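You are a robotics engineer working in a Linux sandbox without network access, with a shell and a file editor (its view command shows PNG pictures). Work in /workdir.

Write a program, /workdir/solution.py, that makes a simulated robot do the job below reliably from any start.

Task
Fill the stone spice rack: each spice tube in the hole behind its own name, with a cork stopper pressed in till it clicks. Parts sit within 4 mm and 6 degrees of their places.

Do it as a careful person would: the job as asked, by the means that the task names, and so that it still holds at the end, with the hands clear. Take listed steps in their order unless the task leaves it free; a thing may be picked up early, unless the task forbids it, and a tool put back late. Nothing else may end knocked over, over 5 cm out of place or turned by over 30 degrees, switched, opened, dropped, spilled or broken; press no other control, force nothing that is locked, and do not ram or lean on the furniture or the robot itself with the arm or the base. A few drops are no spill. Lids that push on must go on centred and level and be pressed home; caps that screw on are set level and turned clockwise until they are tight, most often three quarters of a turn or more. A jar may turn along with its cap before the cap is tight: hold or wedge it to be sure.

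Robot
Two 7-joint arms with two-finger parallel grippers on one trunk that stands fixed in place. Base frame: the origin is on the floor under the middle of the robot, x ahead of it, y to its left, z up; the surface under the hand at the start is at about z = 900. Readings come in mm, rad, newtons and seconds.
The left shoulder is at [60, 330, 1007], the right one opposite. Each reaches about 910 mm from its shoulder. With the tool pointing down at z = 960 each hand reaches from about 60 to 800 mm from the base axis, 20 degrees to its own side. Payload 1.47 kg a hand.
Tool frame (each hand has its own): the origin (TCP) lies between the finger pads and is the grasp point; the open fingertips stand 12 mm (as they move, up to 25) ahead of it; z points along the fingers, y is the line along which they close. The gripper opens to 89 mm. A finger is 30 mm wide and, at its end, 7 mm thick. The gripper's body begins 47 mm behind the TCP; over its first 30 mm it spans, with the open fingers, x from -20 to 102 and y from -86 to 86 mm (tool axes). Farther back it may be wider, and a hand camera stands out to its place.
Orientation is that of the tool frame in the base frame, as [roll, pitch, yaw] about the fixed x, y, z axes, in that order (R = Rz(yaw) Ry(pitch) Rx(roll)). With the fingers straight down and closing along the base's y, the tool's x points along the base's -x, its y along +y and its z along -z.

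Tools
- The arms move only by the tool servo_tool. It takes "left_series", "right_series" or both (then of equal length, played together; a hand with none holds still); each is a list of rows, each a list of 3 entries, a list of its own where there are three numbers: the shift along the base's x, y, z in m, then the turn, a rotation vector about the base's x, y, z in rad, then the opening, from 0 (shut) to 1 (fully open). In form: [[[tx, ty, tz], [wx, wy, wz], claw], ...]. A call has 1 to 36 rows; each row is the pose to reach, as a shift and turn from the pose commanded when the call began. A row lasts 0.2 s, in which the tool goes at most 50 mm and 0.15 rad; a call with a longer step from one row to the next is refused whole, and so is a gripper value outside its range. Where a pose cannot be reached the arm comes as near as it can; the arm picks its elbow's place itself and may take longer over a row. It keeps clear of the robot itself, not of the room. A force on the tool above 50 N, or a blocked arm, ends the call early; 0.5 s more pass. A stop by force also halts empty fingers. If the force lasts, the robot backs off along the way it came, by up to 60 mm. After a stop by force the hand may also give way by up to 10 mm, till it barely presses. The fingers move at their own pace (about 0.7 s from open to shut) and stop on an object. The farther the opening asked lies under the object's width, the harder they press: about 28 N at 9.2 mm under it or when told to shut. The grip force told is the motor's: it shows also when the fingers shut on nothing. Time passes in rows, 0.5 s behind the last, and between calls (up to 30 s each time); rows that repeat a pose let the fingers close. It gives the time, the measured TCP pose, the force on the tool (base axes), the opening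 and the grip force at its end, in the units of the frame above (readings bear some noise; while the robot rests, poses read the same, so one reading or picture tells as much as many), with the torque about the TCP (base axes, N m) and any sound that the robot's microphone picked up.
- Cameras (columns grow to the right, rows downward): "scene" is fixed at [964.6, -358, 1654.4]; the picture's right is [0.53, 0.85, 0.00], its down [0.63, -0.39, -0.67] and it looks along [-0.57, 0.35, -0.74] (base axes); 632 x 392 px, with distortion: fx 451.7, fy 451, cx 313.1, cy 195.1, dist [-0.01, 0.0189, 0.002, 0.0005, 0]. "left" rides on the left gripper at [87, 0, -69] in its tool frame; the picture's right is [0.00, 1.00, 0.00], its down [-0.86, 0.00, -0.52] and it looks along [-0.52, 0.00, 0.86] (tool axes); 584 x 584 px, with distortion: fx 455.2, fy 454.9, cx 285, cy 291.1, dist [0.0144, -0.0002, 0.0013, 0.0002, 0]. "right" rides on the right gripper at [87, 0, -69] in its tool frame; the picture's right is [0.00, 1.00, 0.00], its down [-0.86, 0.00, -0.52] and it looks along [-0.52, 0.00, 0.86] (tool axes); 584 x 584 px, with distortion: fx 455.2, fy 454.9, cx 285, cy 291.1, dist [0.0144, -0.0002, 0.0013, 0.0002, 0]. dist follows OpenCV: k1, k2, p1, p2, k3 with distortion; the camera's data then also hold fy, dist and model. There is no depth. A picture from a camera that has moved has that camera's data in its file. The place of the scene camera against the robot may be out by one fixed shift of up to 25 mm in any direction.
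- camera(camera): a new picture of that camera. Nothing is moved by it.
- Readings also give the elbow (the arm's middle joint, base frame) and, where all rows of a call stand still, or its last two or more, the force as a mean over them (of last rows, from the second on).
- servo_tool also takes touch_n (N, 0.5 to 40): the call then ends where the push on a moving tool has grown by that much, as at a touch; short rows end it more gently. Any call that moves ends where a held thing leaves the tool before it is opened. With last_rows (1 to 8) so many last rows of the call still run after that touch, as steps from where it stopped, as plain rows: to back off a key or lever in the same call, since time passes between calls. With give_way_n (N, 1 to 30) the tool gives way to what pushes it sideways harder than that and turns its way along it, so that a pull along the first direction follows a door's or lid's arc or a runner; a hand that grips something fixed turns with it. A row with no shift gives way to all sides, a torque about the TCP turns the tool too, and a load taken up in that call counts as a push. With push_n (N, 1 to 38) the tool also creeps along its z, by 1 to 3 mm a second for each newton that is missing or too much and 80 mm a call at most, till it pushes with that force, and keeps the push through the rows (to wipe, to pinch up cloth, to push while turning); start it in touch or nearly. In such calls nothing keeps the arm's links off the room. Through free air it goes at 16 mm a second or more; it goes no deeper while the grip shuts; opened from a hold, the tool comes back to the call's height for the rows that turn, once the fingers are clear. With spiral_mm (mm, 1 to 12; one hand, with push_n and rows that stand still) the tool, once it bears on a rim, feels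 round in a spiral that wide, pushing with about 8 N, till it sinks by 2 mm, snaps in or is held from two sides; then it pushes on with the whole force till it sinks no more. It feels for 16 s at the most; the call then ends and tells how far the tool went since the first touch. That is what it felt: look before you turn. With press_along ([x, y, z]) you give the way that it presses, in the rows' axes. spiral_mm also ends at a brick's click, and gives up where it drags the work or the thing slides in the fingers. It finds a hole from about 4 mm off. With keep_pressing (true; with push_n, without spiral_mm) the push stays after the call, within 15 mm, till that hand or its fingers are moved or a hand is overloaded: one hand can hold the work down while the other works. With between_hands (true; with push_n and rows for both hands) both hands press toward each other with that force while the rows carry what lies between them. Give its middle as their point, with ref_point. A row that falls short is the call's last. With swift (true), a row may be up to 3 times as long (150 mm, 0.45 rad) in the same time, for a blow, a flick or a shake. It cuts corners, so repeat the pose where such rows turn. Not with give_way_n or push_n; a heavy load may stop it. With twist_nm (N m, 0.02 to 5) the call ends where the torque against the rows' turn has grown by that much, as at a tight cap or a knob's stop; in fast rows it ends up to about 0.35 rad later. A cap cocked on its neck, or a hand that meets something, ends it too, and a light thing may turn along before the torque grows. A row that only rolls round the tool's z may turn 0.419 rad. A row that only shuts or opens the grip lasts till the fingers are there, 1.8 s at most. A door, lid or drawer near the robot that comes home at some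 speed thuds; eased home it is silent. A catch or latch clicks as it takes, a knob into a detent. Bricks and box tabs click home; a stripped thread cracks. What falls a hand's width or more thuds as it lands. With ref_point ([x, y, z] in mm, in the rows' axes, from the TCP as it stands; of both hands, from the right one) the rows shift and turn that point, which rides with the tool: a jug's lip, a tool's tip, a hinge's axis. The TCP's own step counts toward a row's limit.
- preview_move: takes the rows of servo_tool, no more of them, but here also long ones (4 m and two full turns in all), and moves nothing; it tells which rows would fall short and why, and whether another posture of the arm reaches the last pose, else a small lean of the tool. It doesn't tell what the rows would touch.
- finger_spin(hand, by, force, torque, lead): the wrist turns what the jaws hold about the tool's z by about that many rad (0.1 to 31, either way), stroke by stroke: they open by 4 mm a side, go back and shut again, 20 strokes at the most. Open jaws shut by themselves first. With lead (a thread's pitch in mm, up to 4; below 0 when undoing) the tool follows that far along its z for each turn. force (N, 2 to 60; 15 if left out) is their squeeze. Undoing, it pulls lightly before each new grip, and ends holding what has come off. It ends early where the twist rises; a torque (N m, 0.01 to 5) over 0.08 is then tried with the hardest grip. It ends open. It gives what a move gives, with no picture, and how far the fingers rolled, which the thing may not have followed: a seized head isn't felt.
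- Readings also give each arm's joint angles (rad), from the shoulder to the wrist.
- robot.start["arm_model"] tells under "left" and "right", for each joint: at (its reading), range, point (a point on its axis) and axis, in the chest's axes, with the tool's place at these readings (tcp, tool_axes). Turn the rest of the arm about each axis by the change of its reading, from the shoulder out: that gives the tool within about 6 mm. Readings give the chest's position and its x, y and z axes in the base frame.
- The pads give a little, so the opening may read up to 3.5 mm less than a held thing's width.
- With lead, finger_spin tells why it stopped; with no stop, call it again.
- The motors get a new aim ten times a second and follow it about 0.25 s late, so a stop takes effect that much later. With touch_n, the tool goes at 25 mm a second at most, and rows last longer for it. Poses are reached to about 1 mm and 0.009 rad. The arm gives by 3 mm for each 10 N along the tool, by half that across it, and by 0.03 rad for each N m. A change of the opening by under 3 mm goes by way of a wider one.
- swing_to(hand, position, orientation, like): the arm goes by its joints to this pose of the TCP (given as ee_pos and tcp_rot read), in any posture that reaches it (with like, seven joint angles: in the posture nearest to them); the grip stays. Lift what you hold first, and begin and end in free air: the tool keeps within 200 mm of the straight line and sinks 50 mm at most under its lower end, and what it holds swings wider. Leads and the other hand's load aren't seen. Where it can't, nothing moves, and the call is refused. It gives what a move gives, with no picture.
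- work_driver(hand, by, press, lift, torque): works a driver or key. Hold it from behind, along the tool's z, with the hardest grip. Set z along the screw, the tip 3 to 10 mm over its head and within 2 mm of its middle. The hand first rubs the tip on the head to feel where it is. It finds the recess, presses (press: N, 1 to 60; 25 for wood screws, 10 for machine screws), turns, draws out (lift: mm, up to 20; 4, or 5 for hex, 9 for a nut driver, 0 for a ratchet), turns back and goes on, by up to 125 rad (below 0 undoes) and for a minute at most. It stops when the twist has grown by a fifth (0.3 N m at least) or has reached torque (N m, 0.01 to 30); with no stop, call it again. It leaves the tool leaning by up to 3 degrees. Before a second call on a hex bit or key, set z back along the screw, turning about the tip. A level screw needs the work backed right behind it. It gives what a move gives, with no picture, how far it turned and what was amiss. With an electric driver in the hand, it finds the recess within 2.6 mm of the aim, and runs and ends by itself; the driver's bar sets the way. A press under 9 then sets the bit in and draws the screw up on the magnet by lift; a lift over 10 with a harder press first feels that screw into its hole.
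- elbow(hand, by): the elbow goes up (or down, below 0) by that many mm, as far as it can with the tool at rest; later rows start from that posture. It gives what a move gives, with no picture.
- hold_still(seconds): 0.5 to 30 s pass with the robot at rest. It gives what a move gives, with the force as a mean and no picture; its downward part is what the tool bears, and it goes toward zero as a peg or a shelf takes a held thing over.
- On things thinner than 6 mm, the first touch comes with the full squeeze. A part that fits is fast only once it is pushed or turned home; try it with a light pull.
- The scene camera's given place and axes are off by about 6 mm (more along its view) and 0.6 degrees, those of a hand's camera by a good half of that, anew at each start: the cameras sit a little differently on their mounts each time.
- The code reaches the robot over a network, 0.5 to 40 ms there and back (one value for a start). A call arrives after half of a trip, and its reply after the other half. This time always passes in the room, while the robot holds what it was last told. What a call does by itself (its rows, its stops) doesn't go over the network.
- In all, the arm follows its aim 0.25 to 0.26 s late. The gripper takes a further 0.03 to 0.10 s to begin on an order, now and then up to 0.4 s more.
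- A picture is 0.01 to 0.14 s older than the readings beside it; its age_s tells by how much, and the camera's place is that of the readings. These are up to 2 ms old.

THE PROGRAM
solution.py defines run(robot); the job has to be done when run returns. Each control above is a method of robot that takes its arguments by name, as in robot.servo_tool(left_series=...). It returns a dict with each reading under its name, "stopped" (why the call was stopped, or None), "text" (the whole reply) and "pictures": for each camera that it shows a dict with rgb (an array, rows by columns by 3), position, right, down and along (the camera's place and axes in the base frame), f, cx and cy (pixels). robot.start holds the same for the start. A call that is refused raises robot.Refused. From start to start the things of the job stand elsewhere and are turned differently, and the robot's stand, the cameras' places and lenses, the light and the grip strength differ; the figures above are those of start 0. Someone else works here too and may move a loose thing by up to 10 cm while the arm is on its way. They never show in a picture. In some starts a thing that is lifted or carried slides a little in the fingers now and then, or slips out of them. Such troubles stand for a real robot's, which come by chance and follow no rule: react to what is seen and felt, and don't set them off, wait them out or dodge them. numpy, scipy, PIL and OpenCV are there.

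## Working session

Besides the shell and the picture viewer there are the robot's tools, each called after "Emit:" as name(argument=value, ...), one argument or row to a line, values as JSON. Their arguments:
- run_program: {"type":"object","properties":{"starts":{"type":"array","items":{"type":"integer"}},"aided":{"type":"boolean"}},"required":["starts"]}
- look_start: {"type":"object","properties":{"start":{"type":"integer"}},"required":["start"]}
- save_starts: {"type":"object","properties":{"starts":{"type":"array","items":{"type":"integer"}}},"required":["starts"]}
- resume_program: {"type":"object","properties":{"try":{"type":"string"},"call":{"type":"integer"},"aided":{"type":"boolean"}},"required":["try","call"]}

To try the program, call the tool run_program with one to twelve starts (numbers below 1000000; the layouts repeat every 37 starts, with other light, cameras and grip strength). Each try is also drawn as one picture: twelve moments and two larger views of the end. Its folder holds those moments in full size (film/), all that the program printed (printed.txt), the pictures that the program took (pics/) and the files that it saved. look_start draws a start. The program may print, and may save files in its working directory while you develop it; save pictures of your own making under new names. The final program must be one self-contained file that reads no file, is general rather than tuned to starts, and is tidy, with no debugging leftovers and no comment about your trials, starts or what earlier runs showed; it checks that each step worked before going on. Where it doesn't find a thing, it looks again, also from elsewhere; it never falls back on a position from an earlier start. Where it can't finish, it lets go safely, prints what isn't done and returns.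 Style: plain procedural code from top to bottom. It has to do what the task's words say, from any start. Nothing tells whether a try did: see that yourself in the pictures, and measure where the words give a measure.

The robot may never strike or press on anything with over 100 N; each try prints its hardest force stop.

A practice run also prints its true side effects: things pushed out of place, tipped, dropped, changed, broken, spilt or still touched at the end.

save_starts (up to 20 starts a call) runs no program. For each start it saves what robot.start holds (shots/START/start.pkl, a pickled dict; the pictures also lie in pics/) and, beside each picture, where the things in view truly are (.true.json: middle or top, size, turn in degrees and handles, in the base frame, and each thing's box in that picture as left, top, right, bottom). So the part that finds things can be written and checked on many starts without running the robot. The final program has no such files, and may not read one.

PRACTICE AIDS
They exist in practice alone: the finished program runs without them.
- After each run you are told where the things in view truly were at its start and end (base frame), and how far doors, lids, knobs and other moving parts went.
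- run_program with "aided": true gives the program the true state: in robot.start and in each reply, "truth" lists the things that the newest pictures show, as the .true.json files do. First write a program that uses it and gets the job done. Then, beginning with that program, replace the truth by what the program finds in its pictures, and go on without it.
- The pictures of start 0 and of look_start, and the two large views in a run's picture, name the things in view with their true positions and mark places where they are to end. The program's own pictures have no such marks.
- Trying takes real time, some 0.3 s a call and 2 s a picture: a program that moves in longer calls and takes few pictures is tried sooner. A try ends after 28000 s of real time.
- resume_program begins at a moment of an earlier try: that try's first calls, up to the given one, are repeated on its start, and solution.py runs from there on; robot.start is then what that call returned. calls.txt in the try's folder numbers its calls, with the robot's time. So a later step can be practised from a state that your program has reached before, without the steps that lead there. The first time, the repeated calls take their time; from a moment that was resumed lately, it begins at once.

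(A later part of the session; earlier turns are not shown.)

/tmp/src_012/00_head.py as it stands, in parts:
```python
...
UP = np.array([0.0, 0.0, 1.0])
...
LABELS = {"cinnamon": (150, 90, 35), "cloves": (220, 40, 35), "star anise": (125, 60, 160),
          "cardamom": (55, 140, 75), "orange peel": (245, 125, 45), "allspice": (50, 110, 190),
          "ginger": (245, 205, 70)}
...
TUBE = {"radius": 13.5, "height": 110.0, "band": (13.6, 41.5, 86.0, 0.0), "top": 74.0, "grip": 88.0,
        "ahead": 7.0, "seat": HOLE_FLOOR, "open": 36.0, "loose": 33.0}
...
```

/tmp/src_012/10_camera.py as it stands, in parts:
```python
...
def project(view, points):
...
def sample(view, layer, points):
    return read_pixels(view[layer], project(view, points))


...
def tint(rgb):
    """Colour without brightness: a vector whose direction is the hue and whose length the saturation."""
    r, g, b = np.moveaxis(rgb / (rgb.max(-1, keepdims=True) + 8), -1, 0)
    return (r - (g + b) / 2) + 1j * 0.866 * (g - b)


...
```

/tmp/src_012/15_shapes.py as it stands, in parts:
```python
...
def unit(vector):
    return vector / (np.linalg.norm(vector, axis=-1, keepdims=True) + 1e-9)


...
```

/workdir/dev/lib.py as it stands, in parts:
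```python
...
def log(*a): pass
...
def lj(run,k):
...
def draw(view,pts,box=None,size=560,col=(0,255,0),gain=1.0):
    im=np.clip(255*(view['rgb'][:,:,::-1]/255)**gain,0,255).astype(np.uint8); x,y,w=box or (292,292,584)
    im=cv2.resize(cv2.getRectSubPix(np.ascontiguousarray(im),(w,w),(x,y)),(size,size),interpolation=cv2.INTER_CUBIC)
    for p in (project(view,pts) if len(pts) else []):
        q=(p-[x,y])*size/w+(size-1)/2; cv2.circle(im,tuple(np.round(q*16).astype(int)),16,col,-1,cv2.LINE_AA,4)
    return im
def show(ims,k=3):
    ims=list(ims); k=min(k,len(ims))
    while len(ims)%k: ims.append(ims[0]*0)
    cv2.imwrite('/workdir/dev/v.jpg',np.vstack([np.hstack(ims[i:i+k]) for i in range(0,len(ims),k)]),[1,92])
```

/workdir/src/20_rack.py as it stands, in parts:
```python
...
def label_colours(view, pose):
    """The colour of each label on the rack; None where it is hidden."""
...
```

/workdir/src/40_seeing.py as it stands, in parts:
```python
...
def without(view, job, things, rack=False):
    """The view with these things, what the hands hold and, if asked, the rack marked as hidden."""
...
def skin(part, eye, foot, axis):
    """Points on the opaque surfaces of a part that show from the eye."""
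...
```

Emit:
run_program(
  starts=[1,2,3,4,5,6,7,21,22,33,35,23],
  aided=true,
)

```text
start 1: the program ran to its end; ended at 582 s after 400 calls; force stops 0; side effects: none; picture: runs/012_start1/film.png
truly, at the start (base frame, mm): stone spice rack middle [625.0, 15.0, 919.0], turned 32.0 degrees; cinnamon tube middle [528.0, 356.0, 963.0], turned -91.0 degrees; cloves tube middle [589.0, 357.0, 963.0], turned -66.0 degrees; star anise tube middle [508.0, 400.0, 963.0], turned -41.0 degrees; cardamom tube middle [550.0, 445.0, 963.0], turned -91.0 degrees; orange peel tube middle [548.0, 312.0, 963.0], turned -66.0 degrees; allspice tube middle [569.0, 401.0, 963.0], turned -41.0 degrees; ginger tube middle [609.0, 313.0, 963.0], turned -91.0 degrees; cork stopper middle [533.0, -198.0, 913.0], turned -75.0 degrees; cork stopper middle [474.0, -262.0, 913.0], turned 169.0 degrees; cork stopper middle [526.0, -264.0, 913.0], turned -88.0 degrees; cork stopper middle [600.0, -179.0, 913.0], turned -15.0 degrees; cork stopper middle [578.0, -285.0, 913.0], turned -83.0 degrees; cork stopper middle [726.0, -150.0, 913.0], turned -129.0 degrees; cork stopper middle [699.0, -295.0, 913.0], turned -64.0 degrees; tube carrier middle [554.0, 368.0, 915.0], turned -66.0 degrees
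truly, at the end (base frame, mm): stone spice rack middle [625.0, 15.0, 919.0], turned 32.0 degrees; cinnamon tube middle [727.0, 97.0, 963.0], turned -75.0 degrees; cloves tube middle [545.0, -18.0, 963.0], turned -39.0 degrees; star anise tube middle [581.0, 5.0, 963.0], turned -29.0 degrees; cardamom tube middle [618.0, 27.0, 963.0], turned -94.0 degrees; orange peel tube middle [508.0, -41.0, 963.0], turned -95.0 degrees; allspice tube middle [691.0, 72.0, 963.0], turned -130.0 degrees; ginger tube middle [654.0, 49.0, 963.0], turned -39.0 degrees; cork stopper middle [545.0, -18.0, 1019.0], turned -55.0 degrees; cork stopper middle [618.0, 27.0, 1019.0], turned -167.0 degrees; cork stopper middle [581.0, 5.0, 1019.0], turned -64.0 degrees; cork stopper middle [727.0, 97.0, 1019.0], turned 44.0 degrees; cork stopper middle [508.0, -41.0, 1019.0], turned -55.0 degrees; cork stopper middle [691.0, 72.0, 1019.0], turned -81.0 degrees; cork stopper middle [654.0, 49.0, 1019.0], turned 28.0 degrees; tube carrier middle [554.0, 368.0, 915.0], turned -66.0 degrees
Setback: a part is no longer where it was
The rack is filled and corked.

start 2: the program ran to its end; ended at 579 s after 408 calls; force stops 0; side effects: none; picture: runs/012_start2/film.png
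truly, at the start (base frame, mm): stone spice rack middle [652.0, -58.0, 919.0], turned -42.0 degrees; cinnamon tube middle [633.0, 216.0, 963.0], turned -96.0 degrees; cloves tube middle [693.0, 212.0, 963.0], turned -71.0 degrees; star anise tube middle [617.0, 262.0, 963.0], turned -46.0 degrees; cardamom tube middle [662.0, 302.0, 963.0], turned -96.0 degrees; orange peel tube middle [648.0, 171.0, 963.0], turned -71.0 degrees; allspice tube middle [678.0, 257.0, 963.0], turned -46.0 degrees; ginger tube middle [709.0, 166.0, 963.0], turned -96.0 degrees; cork stopper middle [586.0, -254.0, 913.0], turned -58.0 degrees; cork stopper middle [485.0, -259.0, 913.0], turned 107.0 degrees; cork stopper middle [509.0, -443.0, 913.0], turned -88.0 degrees; cork stopper middle [545.0, -327.0, 913.0], turned -113.0 degrees; cork stopper middle [471.0, -390.0, 913.0], turned -98.0 degrees; cork stopper middle [744.0, -287.0, 913.0], turned 12.0 degrees; cork stopper middle [679.0, -246.0, 913.0], turned -97.0 degrees; tube carrier middle [659.0, 225.0, 915.0], turned -71.0 degrees
truly, at the end (base frame, mm): stone spice rack middle [652.0, -58.0, 919.0], turned -42.0 degrees; cinnamon tube middle [565.0, 40.0, 963.0], turned -120.0 degrees; cloves tube middle [597.0, 11.0, 963.0], turned -95.0 degrees; star anise tube middle [629.0, -18.0, 963.0], turned -30.0 degrees; cardamom tube middle [661.0, -48.0, 963.0], turned -148.0 degrees; orange peel tube middle [693.0, -75.0, 963.0], turned 177.0 degrees; allspice tube middle [725.0, -105.0, 963.0], turned -30.0 degrees; ginger tube middle [757.0, -133.0, 963.0], turned -109.0 degrees; cork stopper middle [597.0, 11.0, 1019.0], turned -93.0 degrees; cork stopper middle [661.0, -48.0, 1019.0], turned 74.0 degrees; cork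 stopper middle [757.0, -133.0, 1019.0], turned -89.0 degrees; cork stopper middle [725.0, -105.0, 1019.0], turned -134.0 degrees; cork stopper middle [565.0, 40.0, 1019.0], turned -109.0 degrees; cork stopper middle [629.0, -18.0, 1019.0], turned -7.0 degrees; cork stopper middle [693.0, -75.0, 1019.0], turned -128.0 degrees; tube carrier middle [659.0, 225.0, 915.0], turned -71.0 degrees
The rack is filled and corked.

start 3: the program ran to its end; ended at 578 s after 383 calls; force stops 0; side effects: none; picture: runs/012_start3/film.png
truly, at the start (base frame, mm): stone spice rack middle [619.0, 90.0, 919.0], turned 14.0 degrees; cinnamon tube middle [505.0, 407.0, 963.0], turned -124.0 degrees; cloves tube middle [557.0, 374.0, 963.0], turned -99.0 degrees; star anise tube middle [513.0, 454.0, 963.0], turned -74.0 degrees; cardamom tube middle [572.0, 469.0, 963.0], turned -124.0 degrees; orange peel tube middle [498.0, 359.0, 963.0], turned -99.0 degrees; allspice tube middle [564.0, 422.0, 963.0], turned -74.0 degrees; ginger tube middle [549.0, 327.0, 963.0], turned -124.0 degrees; cork stopper middle [478.0, -68.0, 913.0], turned -102.0 degrees; cork stopper middle [557.0, -67.0, 913.0], turned -82.0 degrees; cork stopper middle [498.0, -184.0, 913.0], turned -121.0 degrees; cork stopper middle [587.0, -121.0, 913.0], turned -80.0 degrees; cork stopper middle [700.0, -216.0, 913.0], turned -80.0 degrees; cork stopper middle [717.0, -119.0, 913.0], turned -123.0 degrees; cork stopper middle [615.0, -211.0, 913.0], turned -61.0 degrees; tube carrier middle [533.0, 402.0, 915.0], turned -99.0 degrees
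truly, at the end (base frame, mm): stone spice rack middle [619.0, 90.0, 919.0], turned 14.0 degrees; cinnamon tube middle [490.0, 73.0, 963.0], turned -132.0 degrees; cloves tube middle [531.0, 84.0, 963.0], turned -94.0 degrees; star anise tube middle [573.0, 94.0, 963.0], turned -145.0 degrees; cardamom tube middle [616.0, 104.0, 963.0], turned -140.0 degrees; orange peel tube middle [656.0, 115.0, 963.0], turned -151.0 degrees; allspice tube middle [699.0, 124.0, 963.0], turned -138.0 degrees; ginger tube middle [741.0, 135.0, 963.0], turned 146.0 degrees; cork stopper middle [699.0, 124.0, 1019.0], turned -57.0 degrees; cork stopper middle [741.0, 135.0, 1019.0], turned -54.0 degrees; cork stopper middle [573.0, 94.0, 1019.0], turned -109.0 degrees; cork stopper middle [656.0, 115.0, 1019.0], turned -42.0 degrees; cork stopper middle [490.0, 73.0, 1019.0], turned -40.0 degrees; cork stopper middle [616.0, 104.0, 1019.0], turned -91.0 degrees; cork stopper middle [531.0, 84.0, 1019.0], turned -50.0 degrees; tube carrier middle [533.0, 402.0, 915.0], turned -99.0 degrees
The rack is filled and corked.

start 4: the program ran to its end; ended at 552 s after 379 calls; force stops 0; side effects: none; picture: runs/012_start4/film.png
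truly, at the start (base frame, mm): stone spice rack middle [546.0, -72.0, 919.0], turned 18.0 degrees; cinnamon tube middle [414.0, 125.0, 963.0], turned -113.0 degrees; cloves tube middle [471.0, 102.0, 963.0], turned -88.0 degrees; star anise tube middle [413.0, 173.0, 963.0], turned -63.0 degrees; cardamom tube middle [468.0, 198.0, 963.0], turned -113.0 degrees; orange peel tube middle [416.0, 77.0, 963.0], turned -88.0 degrees; allspice tube middle [470.0, 150.0, 963.0], turned -63.0 degrees; ginger tube middle [473.0, 55.0, 963.0], turned -113.0 degrees; cork stopper middle [415.0, -336.0, 913.0], turned -36.0 degrees; cork stopper middle [490.0, -293.0, 913.0], turned -63.0 degrees; cork stopper middle [463.0, -499.0, 913.0], turned -65.0 degrees; cork stopper middle [408.0, -283.0, 913.0], turned -92.0 degrees; cork stopper middle [373.0, -430.0, 913.0], turned -64.0 degrees; cork stopper middle [574.0, -333.0, 913.0], turned -115.0 degrees; cork stopper middle [453.0, -401.0, 913.0], turned -111.0 degrees; tube carrier middle [442.0, 126.0, 915.0], turned -88.0 degrees
truly, at the end (base frame, mm): stone spice rack middle [546.0, -72.0, 919.0], turned 18.0 degrees; cinnamon tube middle [419.0, -100.0, 963.0], turned -133.0 degrees; cloves tube middle [459.0, -86.0, 963.0], turned -41.0 degrees; star anise tube middle [502.0, -73.0, 963.0], turned 0.0 degrees; cardamom tube middle [542.0, -58.0, 963.0], turned -113.0 degrees; orange peel tube middle [583.0, -45.0, 963.0], turned -124.0 degrees; allspice tube middle [623.0, -32.0, 963.0], turned -3.0 degrees; ginger tube middle [664.0, -19.0, 963.0], turned -177.0 degrees; cork stopper middle [502.0, -73.0, 1019.0], turned 43.0 degrees; cork stopper middle [664.0, -19.0, 1019.0], turned -43.0 degrees; cork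 stopper middle [583.0, -45.0, 1019.0], turned -17.0 degrees; cork stopper middle [459.0, -86.0, 1019.0], turned -112.0 degrees; cork stopper middle [419.0, -100.0, 1019.0], turned 47.0 degrees; cork stopper middle [623.0, -32.0, 1019.0], turned -88.0 degrees; cork stopper middle [542.0, -58.0, 1019.0], turned -71.0 degrees; tube carrier middle [442.0, 126.0, 915.0], turned -88.0 degrees
The rack is filled and corked.

start 5: the program ran to its end; ended at 607 s after 386 calls; force stops 0; side effects: none; picture: runs/012_start5/film.png
truly, at the start (base frame, mm): stone spice rack middle [631.0, 27.0, 919.0], turned -108.0 degrees; cinnamon tube middle [582.0, 377.0, 963.0], turned -132.0 degrees; cloves tube middle [629.0, 338.0, 963.0], turned -107.0 degrees; star anise tube middle [595.0, 423.0, 963.0], turned -82.0 degrees; cardamom tube middle [656.0, 430.0, 963.0], turned -132.0 degrees; orange peel tube middle [568.0, 331.0, 963.0], turned -107.0 degrees; allspice tube middle [642.0, 384.0, 963.0], turned -82.0 degrees; ginger tube middle [615.0, 292.0, 963.0], turned -132.0 degrees; cork stopper middle [421.0, -149.0, 913.0], turned -120.0 degrees; cork stopper middle [419.0, -286.0, 913.0], turned -163.0 degrees; cork stopper middle [520.0, -356.0, 913.0], turned -82.0 degrees; cork stopper middle [527.0, -222.0, 913.0], turned -62.0 degrees; cork stopper middle [674.0, -289.0, 913.0], turned -102.0 degrees; cork stopper middle [486.0, -46.0, 913.0], turned -92.0 degrees; cork stopper middle [637.0, -232.0, 913.0], turned -124.0 degrees
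truly, at the end (base frame, mm): stone spice rack middle [631.0, 27.0, 919.0], turned -108.0 degrees; cinnamon tube middle [683.0, 145.0, 963.0], turned 136.0 degrees; cloves tube middle [671.0, 104.0, 963.0], turned 178.0 degrees; star anise tube middle [657.0, 64.0, 963.0], turned 119.0 degrees; cardamom tube middle [644.0, 21.0, 963.0], turned 129.0 degrees; orange peel tube middle [631.0, -19.0, 963.0], turned 118.0 degrees; allspice tube middle [618.0, -61.0, 963.0], turned 146.0 degrees; ginger tube middle [605.0, -100.0, 963.0], turned 124.0 degrees; cork stopper middle [644.0, 21.0, 1019.0], turned -76.0 degrees; cork stopper middle [631.0, -19.0, 1019.0], turned -147.0 degrees; cork stopper middle [618.0, -61.0, 1019.0], turned -14.0 degrees; cork stopper middle [671.0, 104.0, 1019.0], turned -22.0 degrees; cork stopper middle [605.0, -100.0, 1019.0], turned 18.0 degrees; cork stopper middle [683.0, 145.0, 1019.0], turned -13.0 degrees; cork stopper middle [657.0, 64.0, 1019.0], turned -67.0 degrees; tube carrier middle [609.0, 369.0, 915.0], turned -107.0 degrees
The rack is filled and corked.

start 6: the program ran to its end; ended at 585 s after 403 calls; force stops 0; side effects: none; picture: runs/012_start6/film.png
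truly, at the start (base frame, mm): stone spice rack middle [595.0, -76.0, 919.0], turned -138.0 degrees; cinnamon tube middle [590.0, 224.0, 963.0], turned -111.0 degrees; cloves tube middle [648.0, 204.0, 963.0], turned -86.0 degrees; star anise tube middle [587.0, 272.0, 963.0], turned -61.0 degrees; cardamom tube middle [641.0, 299.0, 963.0], turned -111.0 degrees; orange peel tube middle [594.0, 176.0, 963.0], turned -86.0 degrees; allspice tube middle [645.0, 251.0, 963.0], turned -61.0 degrees; ginger tube middle [651.0, 156.0, 963.0], turned -111.0 degrees; cork stopper middle [416.0, -173.0, 913.0], turned -97.0 degrees; cork stopper middle [422.0, -263.0, 913.0], turned -105.0 degrees; cork stopper middle [477.0, -401.0, 913.0], turned -81.0 degrees; cork stopper middle [545.0, -249.0, 913.0], turned -80.0 degrees; cork stopper middle [449.0, -314.0, 913.0], turned -9.0 degrees; cork stopper middle [637.0, -274.0, 913.0], turned -78.0 degrees; cork stopper middle [508.0, -329.0, 913.0], turned -89.0 degrees; tube carrier middle [618.0, 226.0, 915.0], turned -86.0 degrees
truly, at the end (base frame, mm): stone spice rack middle [595.0, -76.0, 919.0], turned -138.0 degrees; cinnamon tube middle [700.0, -1.0, 963.0], turned -126.0 degrees; cloves tube middle [668.0, -28.0, 963.0], turned 22.0 degrees; star anise tube middle [637.0, -57.0, 963.0], turned -33.0 degrees; cardamom tube middle [605.0, -85.0, 963.0], turned -35.0 degrees; orange peel tube middle [572.0, -116.0, 963.0], turned -42.0 degrees; allspice tube middle [540.0, -144.0, 963.0], turned -34.0 degrees; ginger tube middle [509.0, -174.0, 963.0], turned -115.0 degrees; cork stopper middle [572.0, -116.0, 1019.0], turned -103.0 degrees; cork stopper middle [509.0, -174.0, 1019.0], turned -65.0 degrees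; cork stopper middle [668.0, -28.0, 1019.0], turned -44.0 degrees; cork stopper middle [605.0, -85.0, 1019.0], turned -88.0 degrees; cork stopper middle [540.0, -144.0, 1019.0], turned 46.0 degrees; cork stopper middle [700.0, -1.0, 1019.0], turned -57.0 degrees; cork stopper middle [637.0, -57.0, 1019.0], turned -65.0 degrees; tube carrier middle [618.0, 227.0, 915.0], turned -86.0 degrees
Setback: the fingers did not close on the part
The rack is filled and corked.

start 7: the program ran to its end; ended at 615 s after 399 calls; force stops 0; side effects: none; picture: runs/012_start7/film.png
truly, at the start (base frame, mm): stone spice rack middle [635.0, -4.0, 919.0], turned -82.0 degrees; cinnamon tube middle [573.0, 313.0, 963.0], turned -142.0 degrees; cloves tube middle [612.0, 266.0, 963.0], turned -117.0 degrees; star anise tube middle [595.0, 356.0, 963.0], turned -92.0 degrees; cardamom tube middle [656.0, 351.0, 963.0], turned -142.0 degrees; orange peel tube middle [551.0, 270.0, 963.0], turned -117.0 degrees; allspice tube middle [634.0, 308.0, 963.0], turned -92.0 degrees; ginger tube middle [590.0, 223.0, 963.0], turned -142.0 degrees; cork stopper middle [536.0, -103.0, 913.0], turned -103.0 degrees; cork stopper middle [436.0, -278.0, 913.0], turned -71.0 degrees; cork stopper middle [451.0, -385.0, 913.0], turned -82.0 degrees; cork stopper middle [526.0, -288.0, 913.0], turned -7.0 degrees; cork stopper middle [552.0, -347.0, 913.0], turned 73.0 degrees; cork stopper middle [683.0, -257.0, 913.0], turned -125.0 degrees; cork stopper middle [684.0, -311.0, 913.0], turned -92.0 degrees
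truly, at the end (base frame, mm): stone spice rack middle [635.0, -4.0, 919.0], turned -82.0 degrees; cinnamon tube middle [631.0, 125.0, 963.0], turned -160.0 degrees; cloves tube middle [636.0, 84.0, 963.0], turned 167.0 degrees; star anise tube middle [642.0, 40.0, 963.0], turned 140.0 degrees; cardamom tube middle [648.0, -2.0, 963.0], turned 146.0 degrees; orange peel tube middle [654.0, -45.0, 963.0], turned 134.0 degrees; allspice tube middle [659.0, -87.0, 963.0], turned 104.0 degrees; ginger tube middle [667.0, -129.0, 963.0], turned 126.0 degrees; cork stopper middle [631.0, 125.0, 1019.0], turned -110.0 degrees; cork stopper middle [654.0, -45.0, 1019.0], turned 33.0 degrees; cork stopper middle [648.0, -2.0, 1019.0], turned 30.0 degrees; cork stopper middle [642.0, 40.0, 1019.0], turned 65.0 degrees; cork stopper middle [636.0, 84.0, 1019.0], turned 149.0 degrees; cork stopper middle [659.0, -87.0, 1019.0], turned -1.0 degrees; cork stopper middle [667.0, -129.0, 1019.0], turned 8.0 degrees; tube carrier middle [598.0, 300.0, 915.0], turned -118.0 degrees
The rack is filled and corked.

start 21: the program ran to its end; ended at 597 s after 406 calls; force stops 0; side effects: none; picture: runs/012_start21/film.png
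truly, at the start (base frame, mm): stone spice rack middle [676.0, -134.0, 919.0], turned 22.0 degrees; cinnamon tube middle [499.0, 91.0, 963.0], turned -128.0 degrees; cloves tube middle [548.0, 55.0, 963.0], turned -103.0 degrees; star anise tube middle [510.0, 138.0, 963.0], turned -78.0 degrees; cardamom tube middle [570.0, 149.0, 963.0], turned -128.0 degrees; orange peel tube middle [488.0, 44.0, 963.0], turned -103.0 degrees; allspice tube middle [559.0, 102.0, 963.0], turned -78.0 degrees; ginger tube middle [537.0, 8.0, 963.0], turned -128.0 degrees; cork stopper middle [523.0, -339.0, 913.0], turned -57.0 degrees; cork stopper middle [540.0, -408.0, 913.0], turned -89.0 degrees; cork stopper middle [554.0, -494.0, 913.0], turned -77.0 degrees; cork stopper middle [609.0, -281.0, 913.0], turned -104.0 degrees; cork stopper middle [592.0, -358.0, 913.0], turned -111.0 degrees; cork stopper middle [707.0, -299.0, 913.0], turned 173.0 degrees; cork stopper middle [681.0, -425.0, 913.0], turned 144.0 degrees; tube carrier middle [526.0, 85.0, 915.0], turned -103.0 degrees
truly, at the end (base frame, mm): stone spice rack middle [676.0, -134.0, 919.0], turned 22.0 degrees; cinnamon tube middle [551.0, -169.0, 963.0], turned -156.0 degrees; cloves tube middle [590.0, -153.0, 963.0], turned -164.0 degrees; star anise tube middle [631.0, -138.0, 963.0], turned -131.0 degrees; cardamom tube middle [670.0, -122.0, 963.0], turned -145.0 degrees; orange peel tube middle [709.0, -105.0, 963.0], turned -140.0 degrees; allspice tube middle [750.0, -88.0, 963.0], turned 18.0 degrees; ginger tube middle [790.0, -72.0, 963.0], turned -180.0 degrees; cork stopper middle [709.0, -105.0, 1019.0], turned -38.0 degrees; cork stopper middle [590.0, -153.0, 1019.0], turned -61.0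 degrees; cork stopper middle [790.0, -72.0, 1019.0], turned -41.0 degrees; cork stopper middle [551.0, -169.0, 1019.0], turned -92.0 degrees; cork stopper middle [631.0, -138.0, 1019.0], turned -85.0 degrees; cork stopper middle [750.0, -88.0, 1019.0], turned -172.0 degrees; cork stopper middle [670.0, -122.0, 1019.0], turned 170.0 degrees; tube carrier middle [525.0, 85.0, 915.0], turned -104.0 degrees
Setback: the fingers did not close on the part
The rack is filled and corked.

start 22: the program ran to its end; ended at 606 s after 418 calls; force stops 0; side effects: none; picture: runs/012_start22/film.png
truly, at the start (base frame, mm): stone spice rack middle [687.0, -69.0, 919.0], turned -136.0 degrees; cinnamon tube middle [596.0, 232.0, 963.0], turned -93.0 degrees; cloves tube middle [657.0, 230.0, 963.0], turned -68.0 degrees; star anise tube middle [578.0, 276.0, 963.0], turned -43.0 degrees; cardamom tube middle [621.0, 319.0, 963.0], turned -93.0 degrees; orange peel tube middle [614.0, 187.0, 963.0], turned -68.0 degrees; allspice tube middle [639.0, 275.0, 963.0], turned -43.0 degrees; ginger tube middle [675.0, 186.0, 963.0], turned -93.0 degrees; cork stopper middle [567.0, -259.0, 913.0], turned -106.0 degrees; cork stopper middle [490.0, -354.0, 913.0], turned -59.0 degrees; cork stopper middle [515.0, -418.0, 913.0], turned -83.0 degrees; cork stopper middle [491.0, -256.0, 913.0], turned -59.0 degrees; cork stopper middle [725.0, -252.0, 913.0], turned -67.0 degrees; cork stopper middle [625.0, -261.0, 913.0], turned -110.0 degrees; cork stopper middle [629.0, -383.0, 913.0], turned -121.0 degrees; tube carrier middle [622.0, 242.0, 915.0], turned -68.0 degrees
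truly, at the end (base frame, mm): stone spice rack middle [687.0, -69.0, 919.0], turned -136.0 degrees; cinnamon tube middle [790.0, 11.0, 963.0], turned -133.0 degrees; cloves tube middle [758.0, -18.0, 963.0], turned -27.0 degrees; star anise tube middle [728.0, -50.0, 963.0], turned -19.0 degrees; cardamom tube middle [697.0, -77.0, 963.0], turned -91.0 degrees; orange peel tube middle [665.0, -108.0, 963.0], turned -79.0 degrees; allspice tube middle [634.0, -138.0, 963.0], turned -58.0 degrees; ginger tube middle [604.0, -168.0, 963.0], turned -129.0 degrees; cork stopper middle [634.0, -138.0, 1019.0], turned -86.0 degrees; cork stopper middle [665.0, -108.0, 1019.0], turned -30.0 degrees; cork stopper middle [728.0, -50.0, 1019.0], turned -50.0 degrees; cork stopper middle [697.0, -77.0, 1019.0], turned -39.0 degrees; cork stopper middle [790.0, 11.0, 1019.0], turned -47.0 degrees; cork stopper middle [604.0, -168.0, 1019.0], turned -95.0 degrees; cork stopper middle [758.0, -18.0, 1019.0], turned -85.0 degrees; tube carrier middle [622.0, 242.0, 915.0], turned -68.0 degrees
The rack is filled and corked.

start 33: the program ran to its end; ended at 638 s after 417 calls; force stops 0; side effects: none; picture: runs/012_start33/film.png
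truly, at the start (base frame, mm): stone spice rack middle [680.0, -121.0, 919.0], turned -91.0 degrees; cinnamon tube middle [649.0, 197.0, 963.0], turned -139.0 degrees; cloves tube middle [690.0, 152.0, 963.0], turned -114.0 degrees; star anise tube middle [669.0, 240.0, 963.0], turned -89.0 degrees; cardamom tube middle [729.0, 239.0, 963.0], turned -139.0 degrees; orange peel tube middle [629.0, 153.0, 963.0], turned -114.0 degrees; allspice tube middle [710.0, 195.0, 963.0], turned -89.0 degrees; ginger tube middle [670.0, 108.0, 963.0], turned -139.0 degrees; cork stopper middle [567.0, -258.0, 913.0], turned 99.0 degrees; cork stopper middle [525.0, -372.0, 913.0], turned -121.0 degrees; cork stopper middle [586.0, -492.0, 913.0], turned -105.0 degrees; cork stopper middle [628.0, -349.0, 913.0], turned 97.0 degrees; cork stopper middle [631.0, -440.0, 913.0], turned -90.0 degrees; cork stopper middle [589.0, -189.0, 913.0], turned 42.0 degrees; cork stopper middle [776.0, -391.0, 913.0], turned -83.0 degrees; tube carrier middle [674.0, 185.0, 915.0], turned -114.0 degrees
truly, at the end (base frame, mm): stone spice rack middle [680.0, -121.0, 919.0], turned -91.0 degrees; cinnamon tube middle [696.0, 7.0, 963.0], turned 160.0 degrees; cloves tube middle [694.0, -37.0, 963.0], turned -147.0 degrees; star anise tube middle [695.0, -78.0, 963.0], turned -71.0 degrees; cardamom tube middle [695.0, -121.0, 963.0], turned 156.0 degrees; orange peel tube middle [693.0, -165.0, 963.0], turned -65.0 degrees; allspice tube middle [693.0, -207.0, 963.0], turned -109.0 degrees; ginger tube middle [693.0, -250.0, 963.0], turned 169.0 degrees; cork stopper middle [693.0, -207.0, 1019.0], turned 163.0 degrees; cork stopper middle [694.0, -37.0, 1019.0], turned -45.0 degrees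; cork stopper middle [695.0, -78.0, 1019.0], turned -13.0 degrees; cork stopper middle [696.0, 7.0, 1019.0], turned 163.0 degrees; cork stopper middle [693.0, -165.0, 1019.0], turned -13.0 degrees; cork stopper middle [695.0, -121.0, 1019.0], turned 98.0 degrees; cork stopper middle [693.0, -250.0, 1019.0], turned 0.0 degrees; tube carrier middle [674.0, 185.0, 915.0], turned -114.0 degrees
The rack is filled and corked.

start 35: the program ran to its end; ended at 679 s after 455 calls; force stops 0; side effects: none; picture: runs/012_start35/film.png
truly, at the start (base frame, mm): stone spice rack middle [710.0, -82.0, 919.0], turned -86.0 degrees; cinnamon tube middle [555.0, 183.0, 963.0], turned -119.0 degrees; cloves tube middle [610.0, 156.0, 963.0], turned -94.0 degrees; star anise tube middle [558.0, 231.0, 963.0], turned -69.0 degrees; cardamom tube middle [615.0, 251.0, 963.0], turned -119.0 degrees; orange peel tube middle [552.0, 135.0, 963.0], turned -94.0 degrees; allspice tube middle [612.0, 204.0, 963.0], turned -69.0 degrees; ginger tube middle [607.0, 108.0, 963.0], turned -119.0 degrees; cork stopper middle [518.0, -172.0, 913.0], turned -79.0 degrees; cork stopper middle [522.0, -349.0, 913.0], turned -150.0 degrees; cork stopper middle [571.0, -473.0, 913.0], turned 35.0 degrees; cork stopper middle [582.0, -246.0, 913.0], turned -81.0 degrees; cork stopper middle [610.0, -328.0, 913.0], turned -83.0 degrees; cork stopper middle [738.0, -274.0, 913.0], turned -92.0 degrees; cork stopper middle [798.0, -373.0, 913.0], turned -110.0 degrees; tube carrier middle [583.0, 181.0, 915.0], turned -94.0 degrees
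truly, at the end (base frame, mm): stone spice rack middle [710.0, -82.0, 919.0], turned -86.0 degrees; cinnamon tube middle [713.0, 49.0, 963.0], turned -170.0 degrees; cloves tube middle [716.0, 6.0, 963.0], turned -145.0 degrees; star anise tube middle [721.0, -38.0, 963.0], turned -69.0 degrees; cardamom tube middle [724.0, -80.0, 963.0], turned 162.0 degrees; orange peel tube middle [727.0, -123.0, 963.0], turned -169.0 degrees; allspice tube middle [731.0, -166.0, 963.0], turned -68.0 degrees; ginger tube middle [733.0, -210.0, 963.0], turned 169.0 degrees; cork stopper middle [716.0, 6.0, 1019.0], turned -27.0 degrees; cork stopper middle [727.0, -123.0, 1019.0], turned -78.0 degrees; cork stopper middle [721.0, -38.0, 1019.0], turned 120.0 degrees; cork stopper middle [713.0, 49.0, 1019.0], turned -25.0 degrees; cork stopper middle [724.0, -80.0, 1019.0], turned -14.0 degrees; cork stopper middle [738.0, -274.0, 913.0], turned -92.0 degrees; cork stopper middle [731.0, -166.0, 1019.0], turned -2.0 degrees; tube carrier middle [583.0, 181.0, 915.0], turned -93.0 degrees
Setback: the left hand was held up on its way
Setback: the left hand was held up on its way
Setback: no hand can get there
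Setback: no hand can get there
Setback: no hand can get there
Setback: no hand can get there
Not done: the ginger tube is not corked

start 23: the program ran to its end; ended at 722 s after 468 calls; force stops 0; side effects: none; picture: runs/012_start23/film.png
truly, at the start (base frame, mm): stone spice rack middle [730.0, 3.0, 919.0], turned -117.0 degrees; cinnamon tube middle [605.0, 288.0, 963.0], turned -123.0 degrees; cloves tube middle [657.0, 256.0, 963.0], turned -98.0 degrees; star anise tube middle [612.0, 335.0, 963.0], turned -73.0 degrees; cardamom tube middle [670.0, 351.0, 963.0], turned -123.0 degrees; orange peel tube middle [598.0, 240.0, 963.0], turned -98.0 degrees; allspice tube middle [664.0, 304.0, 963.0], turned -73.0 degrees; ginger tube middle [651.0, 208.0, 963.0], turned -123.0 degrees; cork stopper middle [577.0, -188.0, 913.0], turned -178.0 degrees; cork stopper middle [639.0, -199.0, 913.0], turned -84.0 degrees; cork stopper middle [565.0, -402.0, 913.0], turned -124.0 degrees; cork stopper middle [565.0, -309.0, 913.0], turned -145.0 degrees; cork stopper middle [620.0, -306.0, 913.0], turned -71.0 degrees; cork stopper middle [629.0, -250.0, 913.0], turned -103.0 degrees; cork stopper middle [763.0, -188.0, 913.0], turned -92.0 degrees; last board on the long bench middle [600.0, -845.0, 904.0], turned -90.0 degrees
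truly, at the end (base frame, mm): stone spice rack middle [730.0, 3.0, 919.0], turned -117.0 degrees; cinnamon tube middle [800.0, 113.0, 963.0], turned -76.0 degrees; cloves tube middle [783.0, 74.0, 963.0], turned -13.0 degrees; star anise tube middle [762.0, 35.0, 963.0], turned -89.0 degrees; cardamom tube middle [743.0, -3.0, 963.0], turned 164.0 degrees; orange peel tube middle [723.0, -41.0, 963.0], turned -98.0 degrees; allspice tube middle [704.0, -80.0, 963.0], turned -74.0 degrees; ginger tube middle [684.0, -119.0, 963.0], turned -173.0 degrees; cork stopper middle [800.0, 113.0, 1019.0], turned -150.0 degrees; cork stopper middle [684.0, -119.0, 1019.0], turned -68.0 degrees; cork stopper middle [783.0, 74.0, 1019.0], turned -72.0 degrees; cork stopper middle [762.0, 35.0, 1019.0], turned -101.0 degrees; cork stopper middle [723.0, -41.0, 1019.0], turned -18.0 degrees; cork stopper middle [704.0, -80.0, 1019.0], turned -101.0 degrees; cork stopper middle [743.0, -3.0, 1019.0], turned -73.0 degrees; tube carrier middle [633.0, 284.0, 915.0], turned -98.0 degrees
The rack is filled and corked.
```

```bash
cd /workdir; cat > dev/t12.py <<'E'
exec(open('/workdir/dev/lib.py').read())
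job,h,v=lj('012_start1',2); print(job['names'],job['rack'])
j1,h,v=lj('012_start1',1); print(np.array(label_colours(v,job['rack'])))
ims=[draw(v,[],None,584)]
j1,h,v=lj('012_start1',4); ims.append(draw(v,[],None,584));print(label_colours(v,job['rack']))
show(ims)
E
python dev/t12.py; grep -c . runs/012_start1/log.txt; for s in runs/012_start*; do echo $s $(grep -c '^plan' $s/log.txt) slid $(grep -c 'SLID' $s/log.txt) big $(grep -c BIG $s/log.txt) spiral $(grep -c '^spiral' $s/log.txt) drop $(grep -c '^DROP' $s/log.txt) thud $(grep -c 'thud' $s/log.txt) cpu $(grep PIC $s/log.txt | tail -1); done
```

```text
['cinnamon', 'cloves', 'star anise', 'cardamom', 'orange peel', 'allspice', 'ginger'] [626.28  20.1    0.57]
[[180.21 113.14  78.99]
 [199.68  91.96  88.23]
 [157.24  94.58 171.18]
 [ 97.04 153.1   96.66]
 [203.28 123.54  97.78]
 [ 76.62 112.63 174.74]
 [208.44 168.65 106.6 ]]
[None, None, array([176.9 ,  99.75, 194.63], dtype=float32), array([102.71, 171.73, 103.9 ], dtype=float32), array([253.83, 139.21,  84.79], dtype=float32), array([ 78.02, 128.14, 201.51], dtype=float32), array([254.34, 217.4 , 122.49], dtype=float32)]
772
runs/012_start1 16 slid 4 big 0 spiral 0 drop 0 thud 0 cpu PIC 102 right cpu 59
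runs/012_start2 16 slid 0 big 0 spiral 3 drop 0 thud 0 cpu PIC 100 right cpu 51
runs/012_start21 16 slid 3 big 0 spiral 1 drop 0 thud 0 cpu PIC 103 right cpu 56
runs/012_start22 17 slid 6 big 0 spiral 1 drop 0 thud 0 cpu PIC 103 right cpu 50
runs/012_start23 19 slid 3 big 0 spiral 4 drop 0 thud 0 cpu PIC 109 right cpu 53
runs/012_start3 14 slid 0 big 0 spiral 2 drop 0 thud 0 cpu PIC 98 right cpu 63
runs/012_start33 15 slid 3 big 3 spiral 4 drop 0 thud 0 cpu PIC 102 right cpu 56
runs/012_start35 20 slid 1 big 0 spiral 2 drop 0 thud 0 cpu PIC 114 right cpu 65
runs/012_start4 14 slid 0 big 0 spiral 0 drop 0 thud 0 cpu PIC 98 right cpu 55
runs/012_start5 14 slid 1 big 0 spiral 4 drop 0 thud 0 cpu PIC 98 right cpu 64
runs/012_start6 15 slid 0 big 0 spiral 3 drop 0 thud 0 cpu PIC 99 right cpu 51
runs/012_start7 15 slid 0 big 0 spiral 4 drop 0 thud 0 cpu PIC 98 right cpu 52
```

View /workdir/dev/v.jpg

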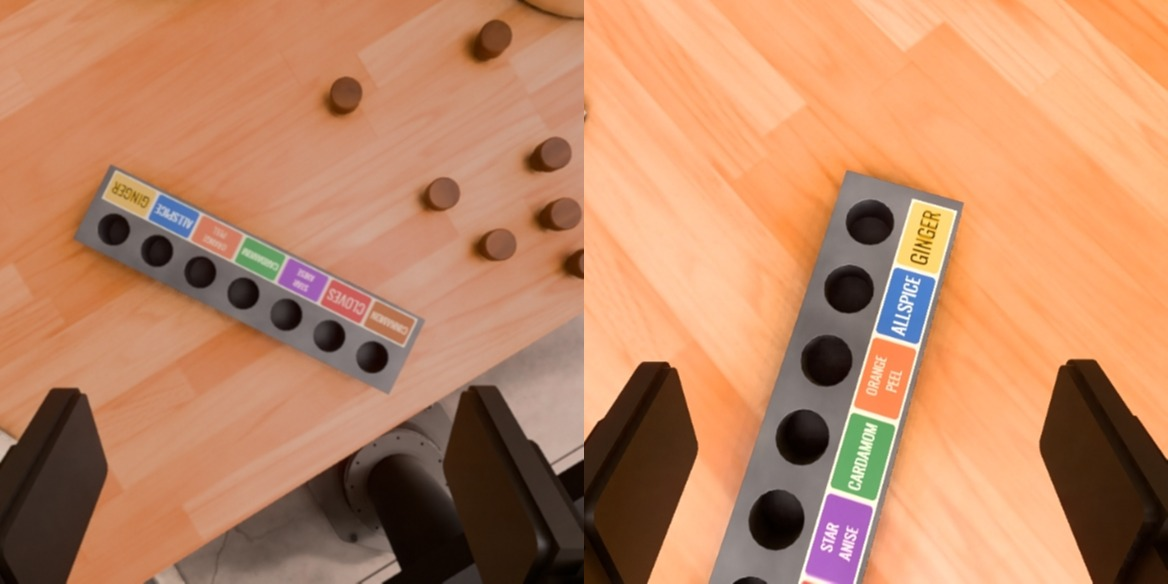

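```bash
cd /workdir && grep 'TRUTH.* tube\|is_that\|SETBACK\|^plan' runs/012_start1/log.txt | head -40 | cut -c1-170; awk '/^  PIC/{p=$2} /TRUTH.* tube/{print p}' runs/012_start1/log.txt | uniq
cat > dev/t12.py <<'E'
exec(open('/workdir/dev/lib.py').read())
ims=[]
for k in (15,16,17,18,19,20):
    job,h,v=lj('012_start1',k); c=project(v,np.array([560,370,970])); ims.append(draw(v,[],(float(c[0]),float(c[1]),300),440))
show(ims)
E
python dev/t12.py
```

```text
TRUTH cardamom tube [550.12 445.45 908.  ] [0.12 0.45] [45.59 77.18 37.24]
TRUTH star anise tube [508.64 400.63 908.  ] [0.64 0.63] [ 98.73  48.92 105.6 ]
TRUTH cinnamon tube [528.41 356.61 908.  ] [0.41 0.61] [149.12  81.    35.69]
TRUTH cloves tube [589.08 357.7  908.  ] [0.08 0.7 ] [180.7   63.72  49.75]
TRUTH allspice tube [569.45 402.52 908.  ] [0.45 1.52] [51.79 63.12 91.14]
TRUTH orange peel tube [548.03 312.73 908.  ] [0.03 0.73] [219.31 119.59  79.09]
TRUTH ginger tube [609.12 313.84 908.  ] [0.12 0.84] [205.55 157.    73.41]
plan 6 ginger left 3.0 [ 25. 114.] None
is_that_tube [117.52  74.57   9.54] [205.55 157.    73.41] [0.84 1.66 0.17 0.45 1.81 0.52 0.43] 0.4297704617811309
SETBACK a part is no longer where it was
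TRUTH ginger tube [528.19 356.77 908.  ] [-80.81  43.77] [147.09  82.72  43.2 ]
TRUTH cinnamon tube [547.64 312.76 908.  ] [ 19.64 -43.24] [125.88  58.03  23.44]
TRUTH cardamom tube [549.98 445.28 908.  ] [-0.02  0.28] [44.88 91.41 43.44]
TRUTH star anise tube [508.62 400.49 908.  ] [0.62 0.49] [107.86  58.14 113.06]
TRUTH cloves tube [589.22 357.54 908.  ] [0.22 0.54] [104.96  48.28  36.66]
TRUTH orange peel tube [608.89 313.55 908.  ] [60.89  1.55] [128.52  79.93  11.88]
TRUTH allspice tube [569.13 401.51 908.  ] [0.13 0.51] [51.4  62.36 96.46]
plan 6 ginger left 6.3 [ 13. -34.] [540. 100. 900.]
is_that_tube [93.31 47.6  20.53] [147.09  82.72  43.2 ] [0.08 0.03 0.63 0.75 0.05 0.2  1.04] 0.07691541847392488
plan 6 ginger left 0.0 [ 25. -26.] None
is_that_tube [123.62  60.38  14.45] [147.09  82.72  43.2 ] [0.14 0.03 0.97 1.24 0.23 0.04 1.64] 0.13678450912559048
plan 5 allspice left 1.9 [ 25. 114.] None
is_that_tube [32.   37.84 54.3 ] [51.4  62.36 96.46] [1.11 0.32 0.32 0.62 1.68 0.07] 0.07058251341798587
plan 4 orange peel left 1.7 [ 13. -42.] None
is_that_tube [167.72 115.53  29.94] [128.52  79.93  11.88] [0.13 0.84 1.26 0.35 0.06] 0.061752919616137304
plan 3 cardamom left 0.4 [19. 18.] None
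is_that_tube [53.19 70.52 27.78] [44.88 91.41 43.44] [0.41 0.09 0.72 0.31] 0.08616810834020562
plan 0 cinnamon left 0.0 [25. -6.] None
is_that_tube [177.34  71.56  21.54] [125.88  58.03  23.44] [0.07 1.31 0.3 ] 0.06508419689437331
plan 2 star anise left 0.5 [25. 10.] None
is_that_tube [75.96 38.28 70.11] [107.86  58.14 113.06] [0.05 0.27] 0.053564191099983616
plan 1 cloves left 0.8 [19.  2.] None
is_that_tube [149.15  42.92  18.39] [104.96  48.28  36.66] [0.21] 0.2098368100234742
plan 6 None left 0.8 [ 31. -54.] None
plan 5 None left 1.1 [ 37. -34.] None
plan 0 None right 1.0 [25.  6.] None
plan 1 None right 0.0 [25. 14.] None
plan 2 None right 0.0 [25. 10.] None
plan 3 None right 0.0 [25. 10.] None
plan 4 None right 5.6 [ 37. -58.] None
16
22
```

View /workdir/dev/v.jpg

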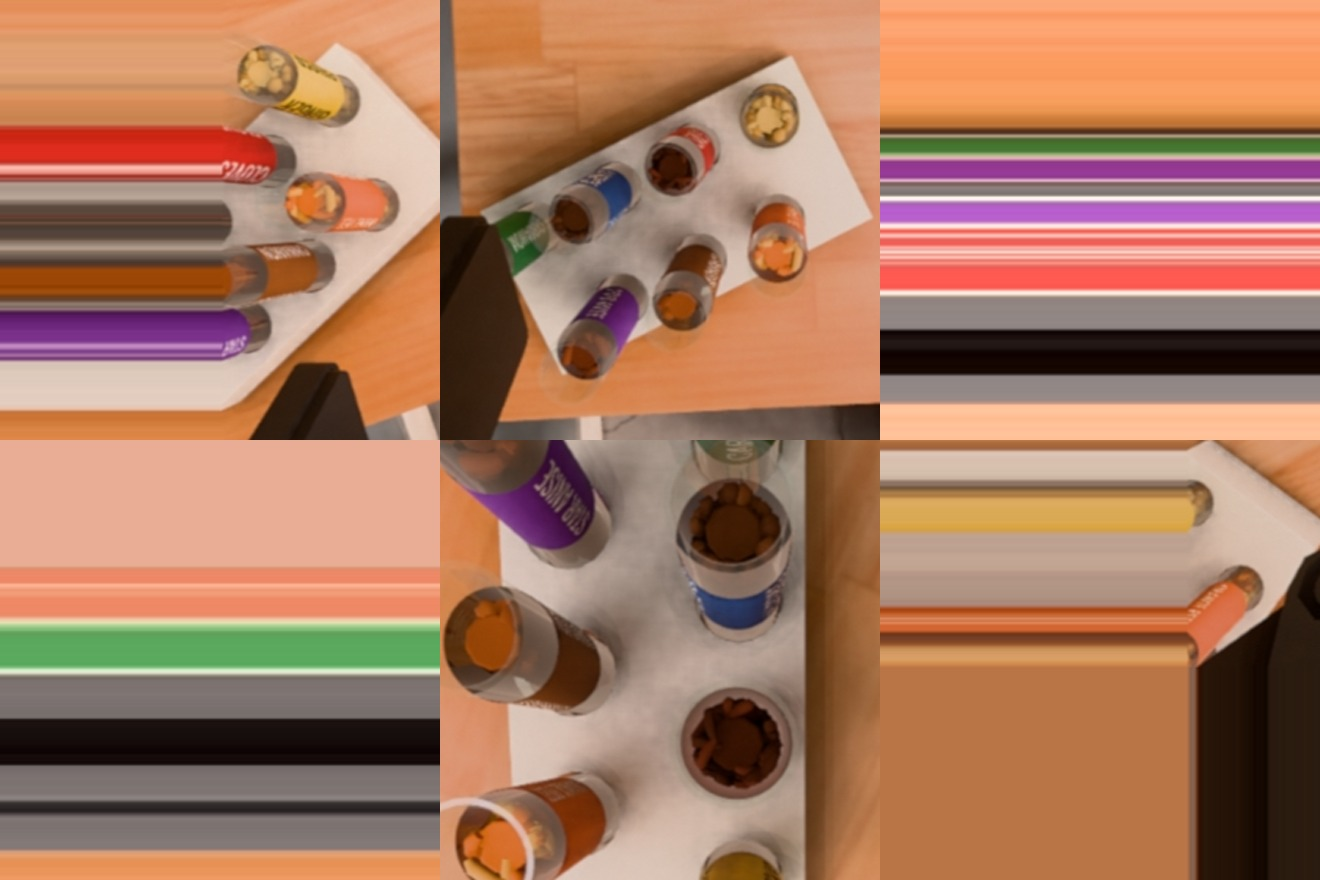

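```bash
cd /workdir && cat > dev/t13.py <<'E'
exec(open('/workdir/dev/lib.py').read())
import os
def visible(view,points,others):
    rays=unit(view['at']-points); shown=sample(view,'free',points)>0.99
    for other in others:
        for z in np.linspace(0,110,12)+other[2]:
            crossing = points + rays * ((z - points[:, 2]) / rays[:, 2])[:, None]
            shown &= (z < points[:, 2]) | (np.linalg.norm((crossing - other)[:, :2], axis=1) > 15.5)
    return shown
rows=[]
for d in sorted(glob.glob('/workdir/runs/01[012]_*')):
    run=os.path.basename(d); n=len(glob.glob(d+'/j*.pkl'))
    for k in range(14,min(n,70)):
        job,h,v=lj(run,k)
        if not job['mount'][h].any(): continue
        job['held']={a:(b if a==h else None) for a,b in job['held'].items()}
        v=without(v,job,[])
        T=[t for t in job['truth'] if t['name'].endswith('tube') and t['centre'][2]<965 and t['tilt']<2]
        C=[t['centre'] for t in job['truth'] if t['name'].endswith('stopper')]
        rgb=v['rgb'][::4,::4].reshape(-1,3); c=tint(rgb); w=(np.abs(c)>0.2)&(np.abs(np.angle(c)-0.4)<0.4)&(v['free'][::4,::4].ravel()>0.99)
        wood=np.median(rgb[w],0) if w.sum()>200 else np.full(3,np.nan)
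        for t in T:
            foot=np.array(t['centre'])-55*UP; others=[np.array(o['centre'])-55*UP for o in T if o is not t]
            if any(np.linalg.norm(np.array(c)-foot-111*UP)<10 for c in C): continue
            p=skin(TUBE,v['at'],foot,UP); r=np.linalg.norm((p-foot)[:,:2],axis=1); z=p[:,2]-foot[2]; ok=visible(v,p,others)
            face=(unit(v['at']-p)*unit((p-foot)*[1,1,0])).sum(1)
            wall=p[ok&(r>13)&(z>46)&(z<80)&(face>0.1)]; top=p[ok&(r<10)]
            rows.append(dict(run=run,k=k,name=t['name'][:-5],wood=wood,dist=np.linalg.norm(v['at']-foot),wall=sample(v,'rgb',wall) if len(wall)>20 else None,top=sample(v,'rgb',top) if len(top)>60 else None,hand=h))
pickle.dump(rows,open('/workdir/dev/colours.pkl','wb')); print(len(rows))
E
python dev/t13.py && cat > dev/t14.py <<'E'
exec(open('/workdir/dev/lib.py').read())
rows=pickle.load(open('/workdir/dev/colours.pkl','rb'))
im=np.full((900,1350,3),255,np.uint8)
def put(px,py,x,y,name): cv2.circle(im,(int(px*450+x*450),int(py*450+450-y*450)),2,LABELS[name][::-1],-1)
for r in rows:
    for j,key in enumerate(('wall','top')):
        if r[key] is None: continue
        c=np.median(r[key],0); t=tint(c); rel=np.log((c.max()+10)/(r['wood'][0]+10))
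        if np.isnan(rel): continue
        hue=np.angle(t)
        put(0,j,(hue+np.pi)/(2*np.pi),abs(t),r['name'])
        if -0.3<hue<1.3:
            put(1,j,(hue+0.3)/1.6,(rel+1.8)/2.2,r['name'])
            put(2,j,abs(t),(rel+1.8)/2.2,r['name'])
for k in (1,2): cv2.line(im,(450*k,0),(450*k,900),0)
cv2.line(im,(0,450),(1350,450),0)
cv2.imwrite('/workdir/dev/v.jpg',im)
E
python dev/t14.py
```

```text
6086
```

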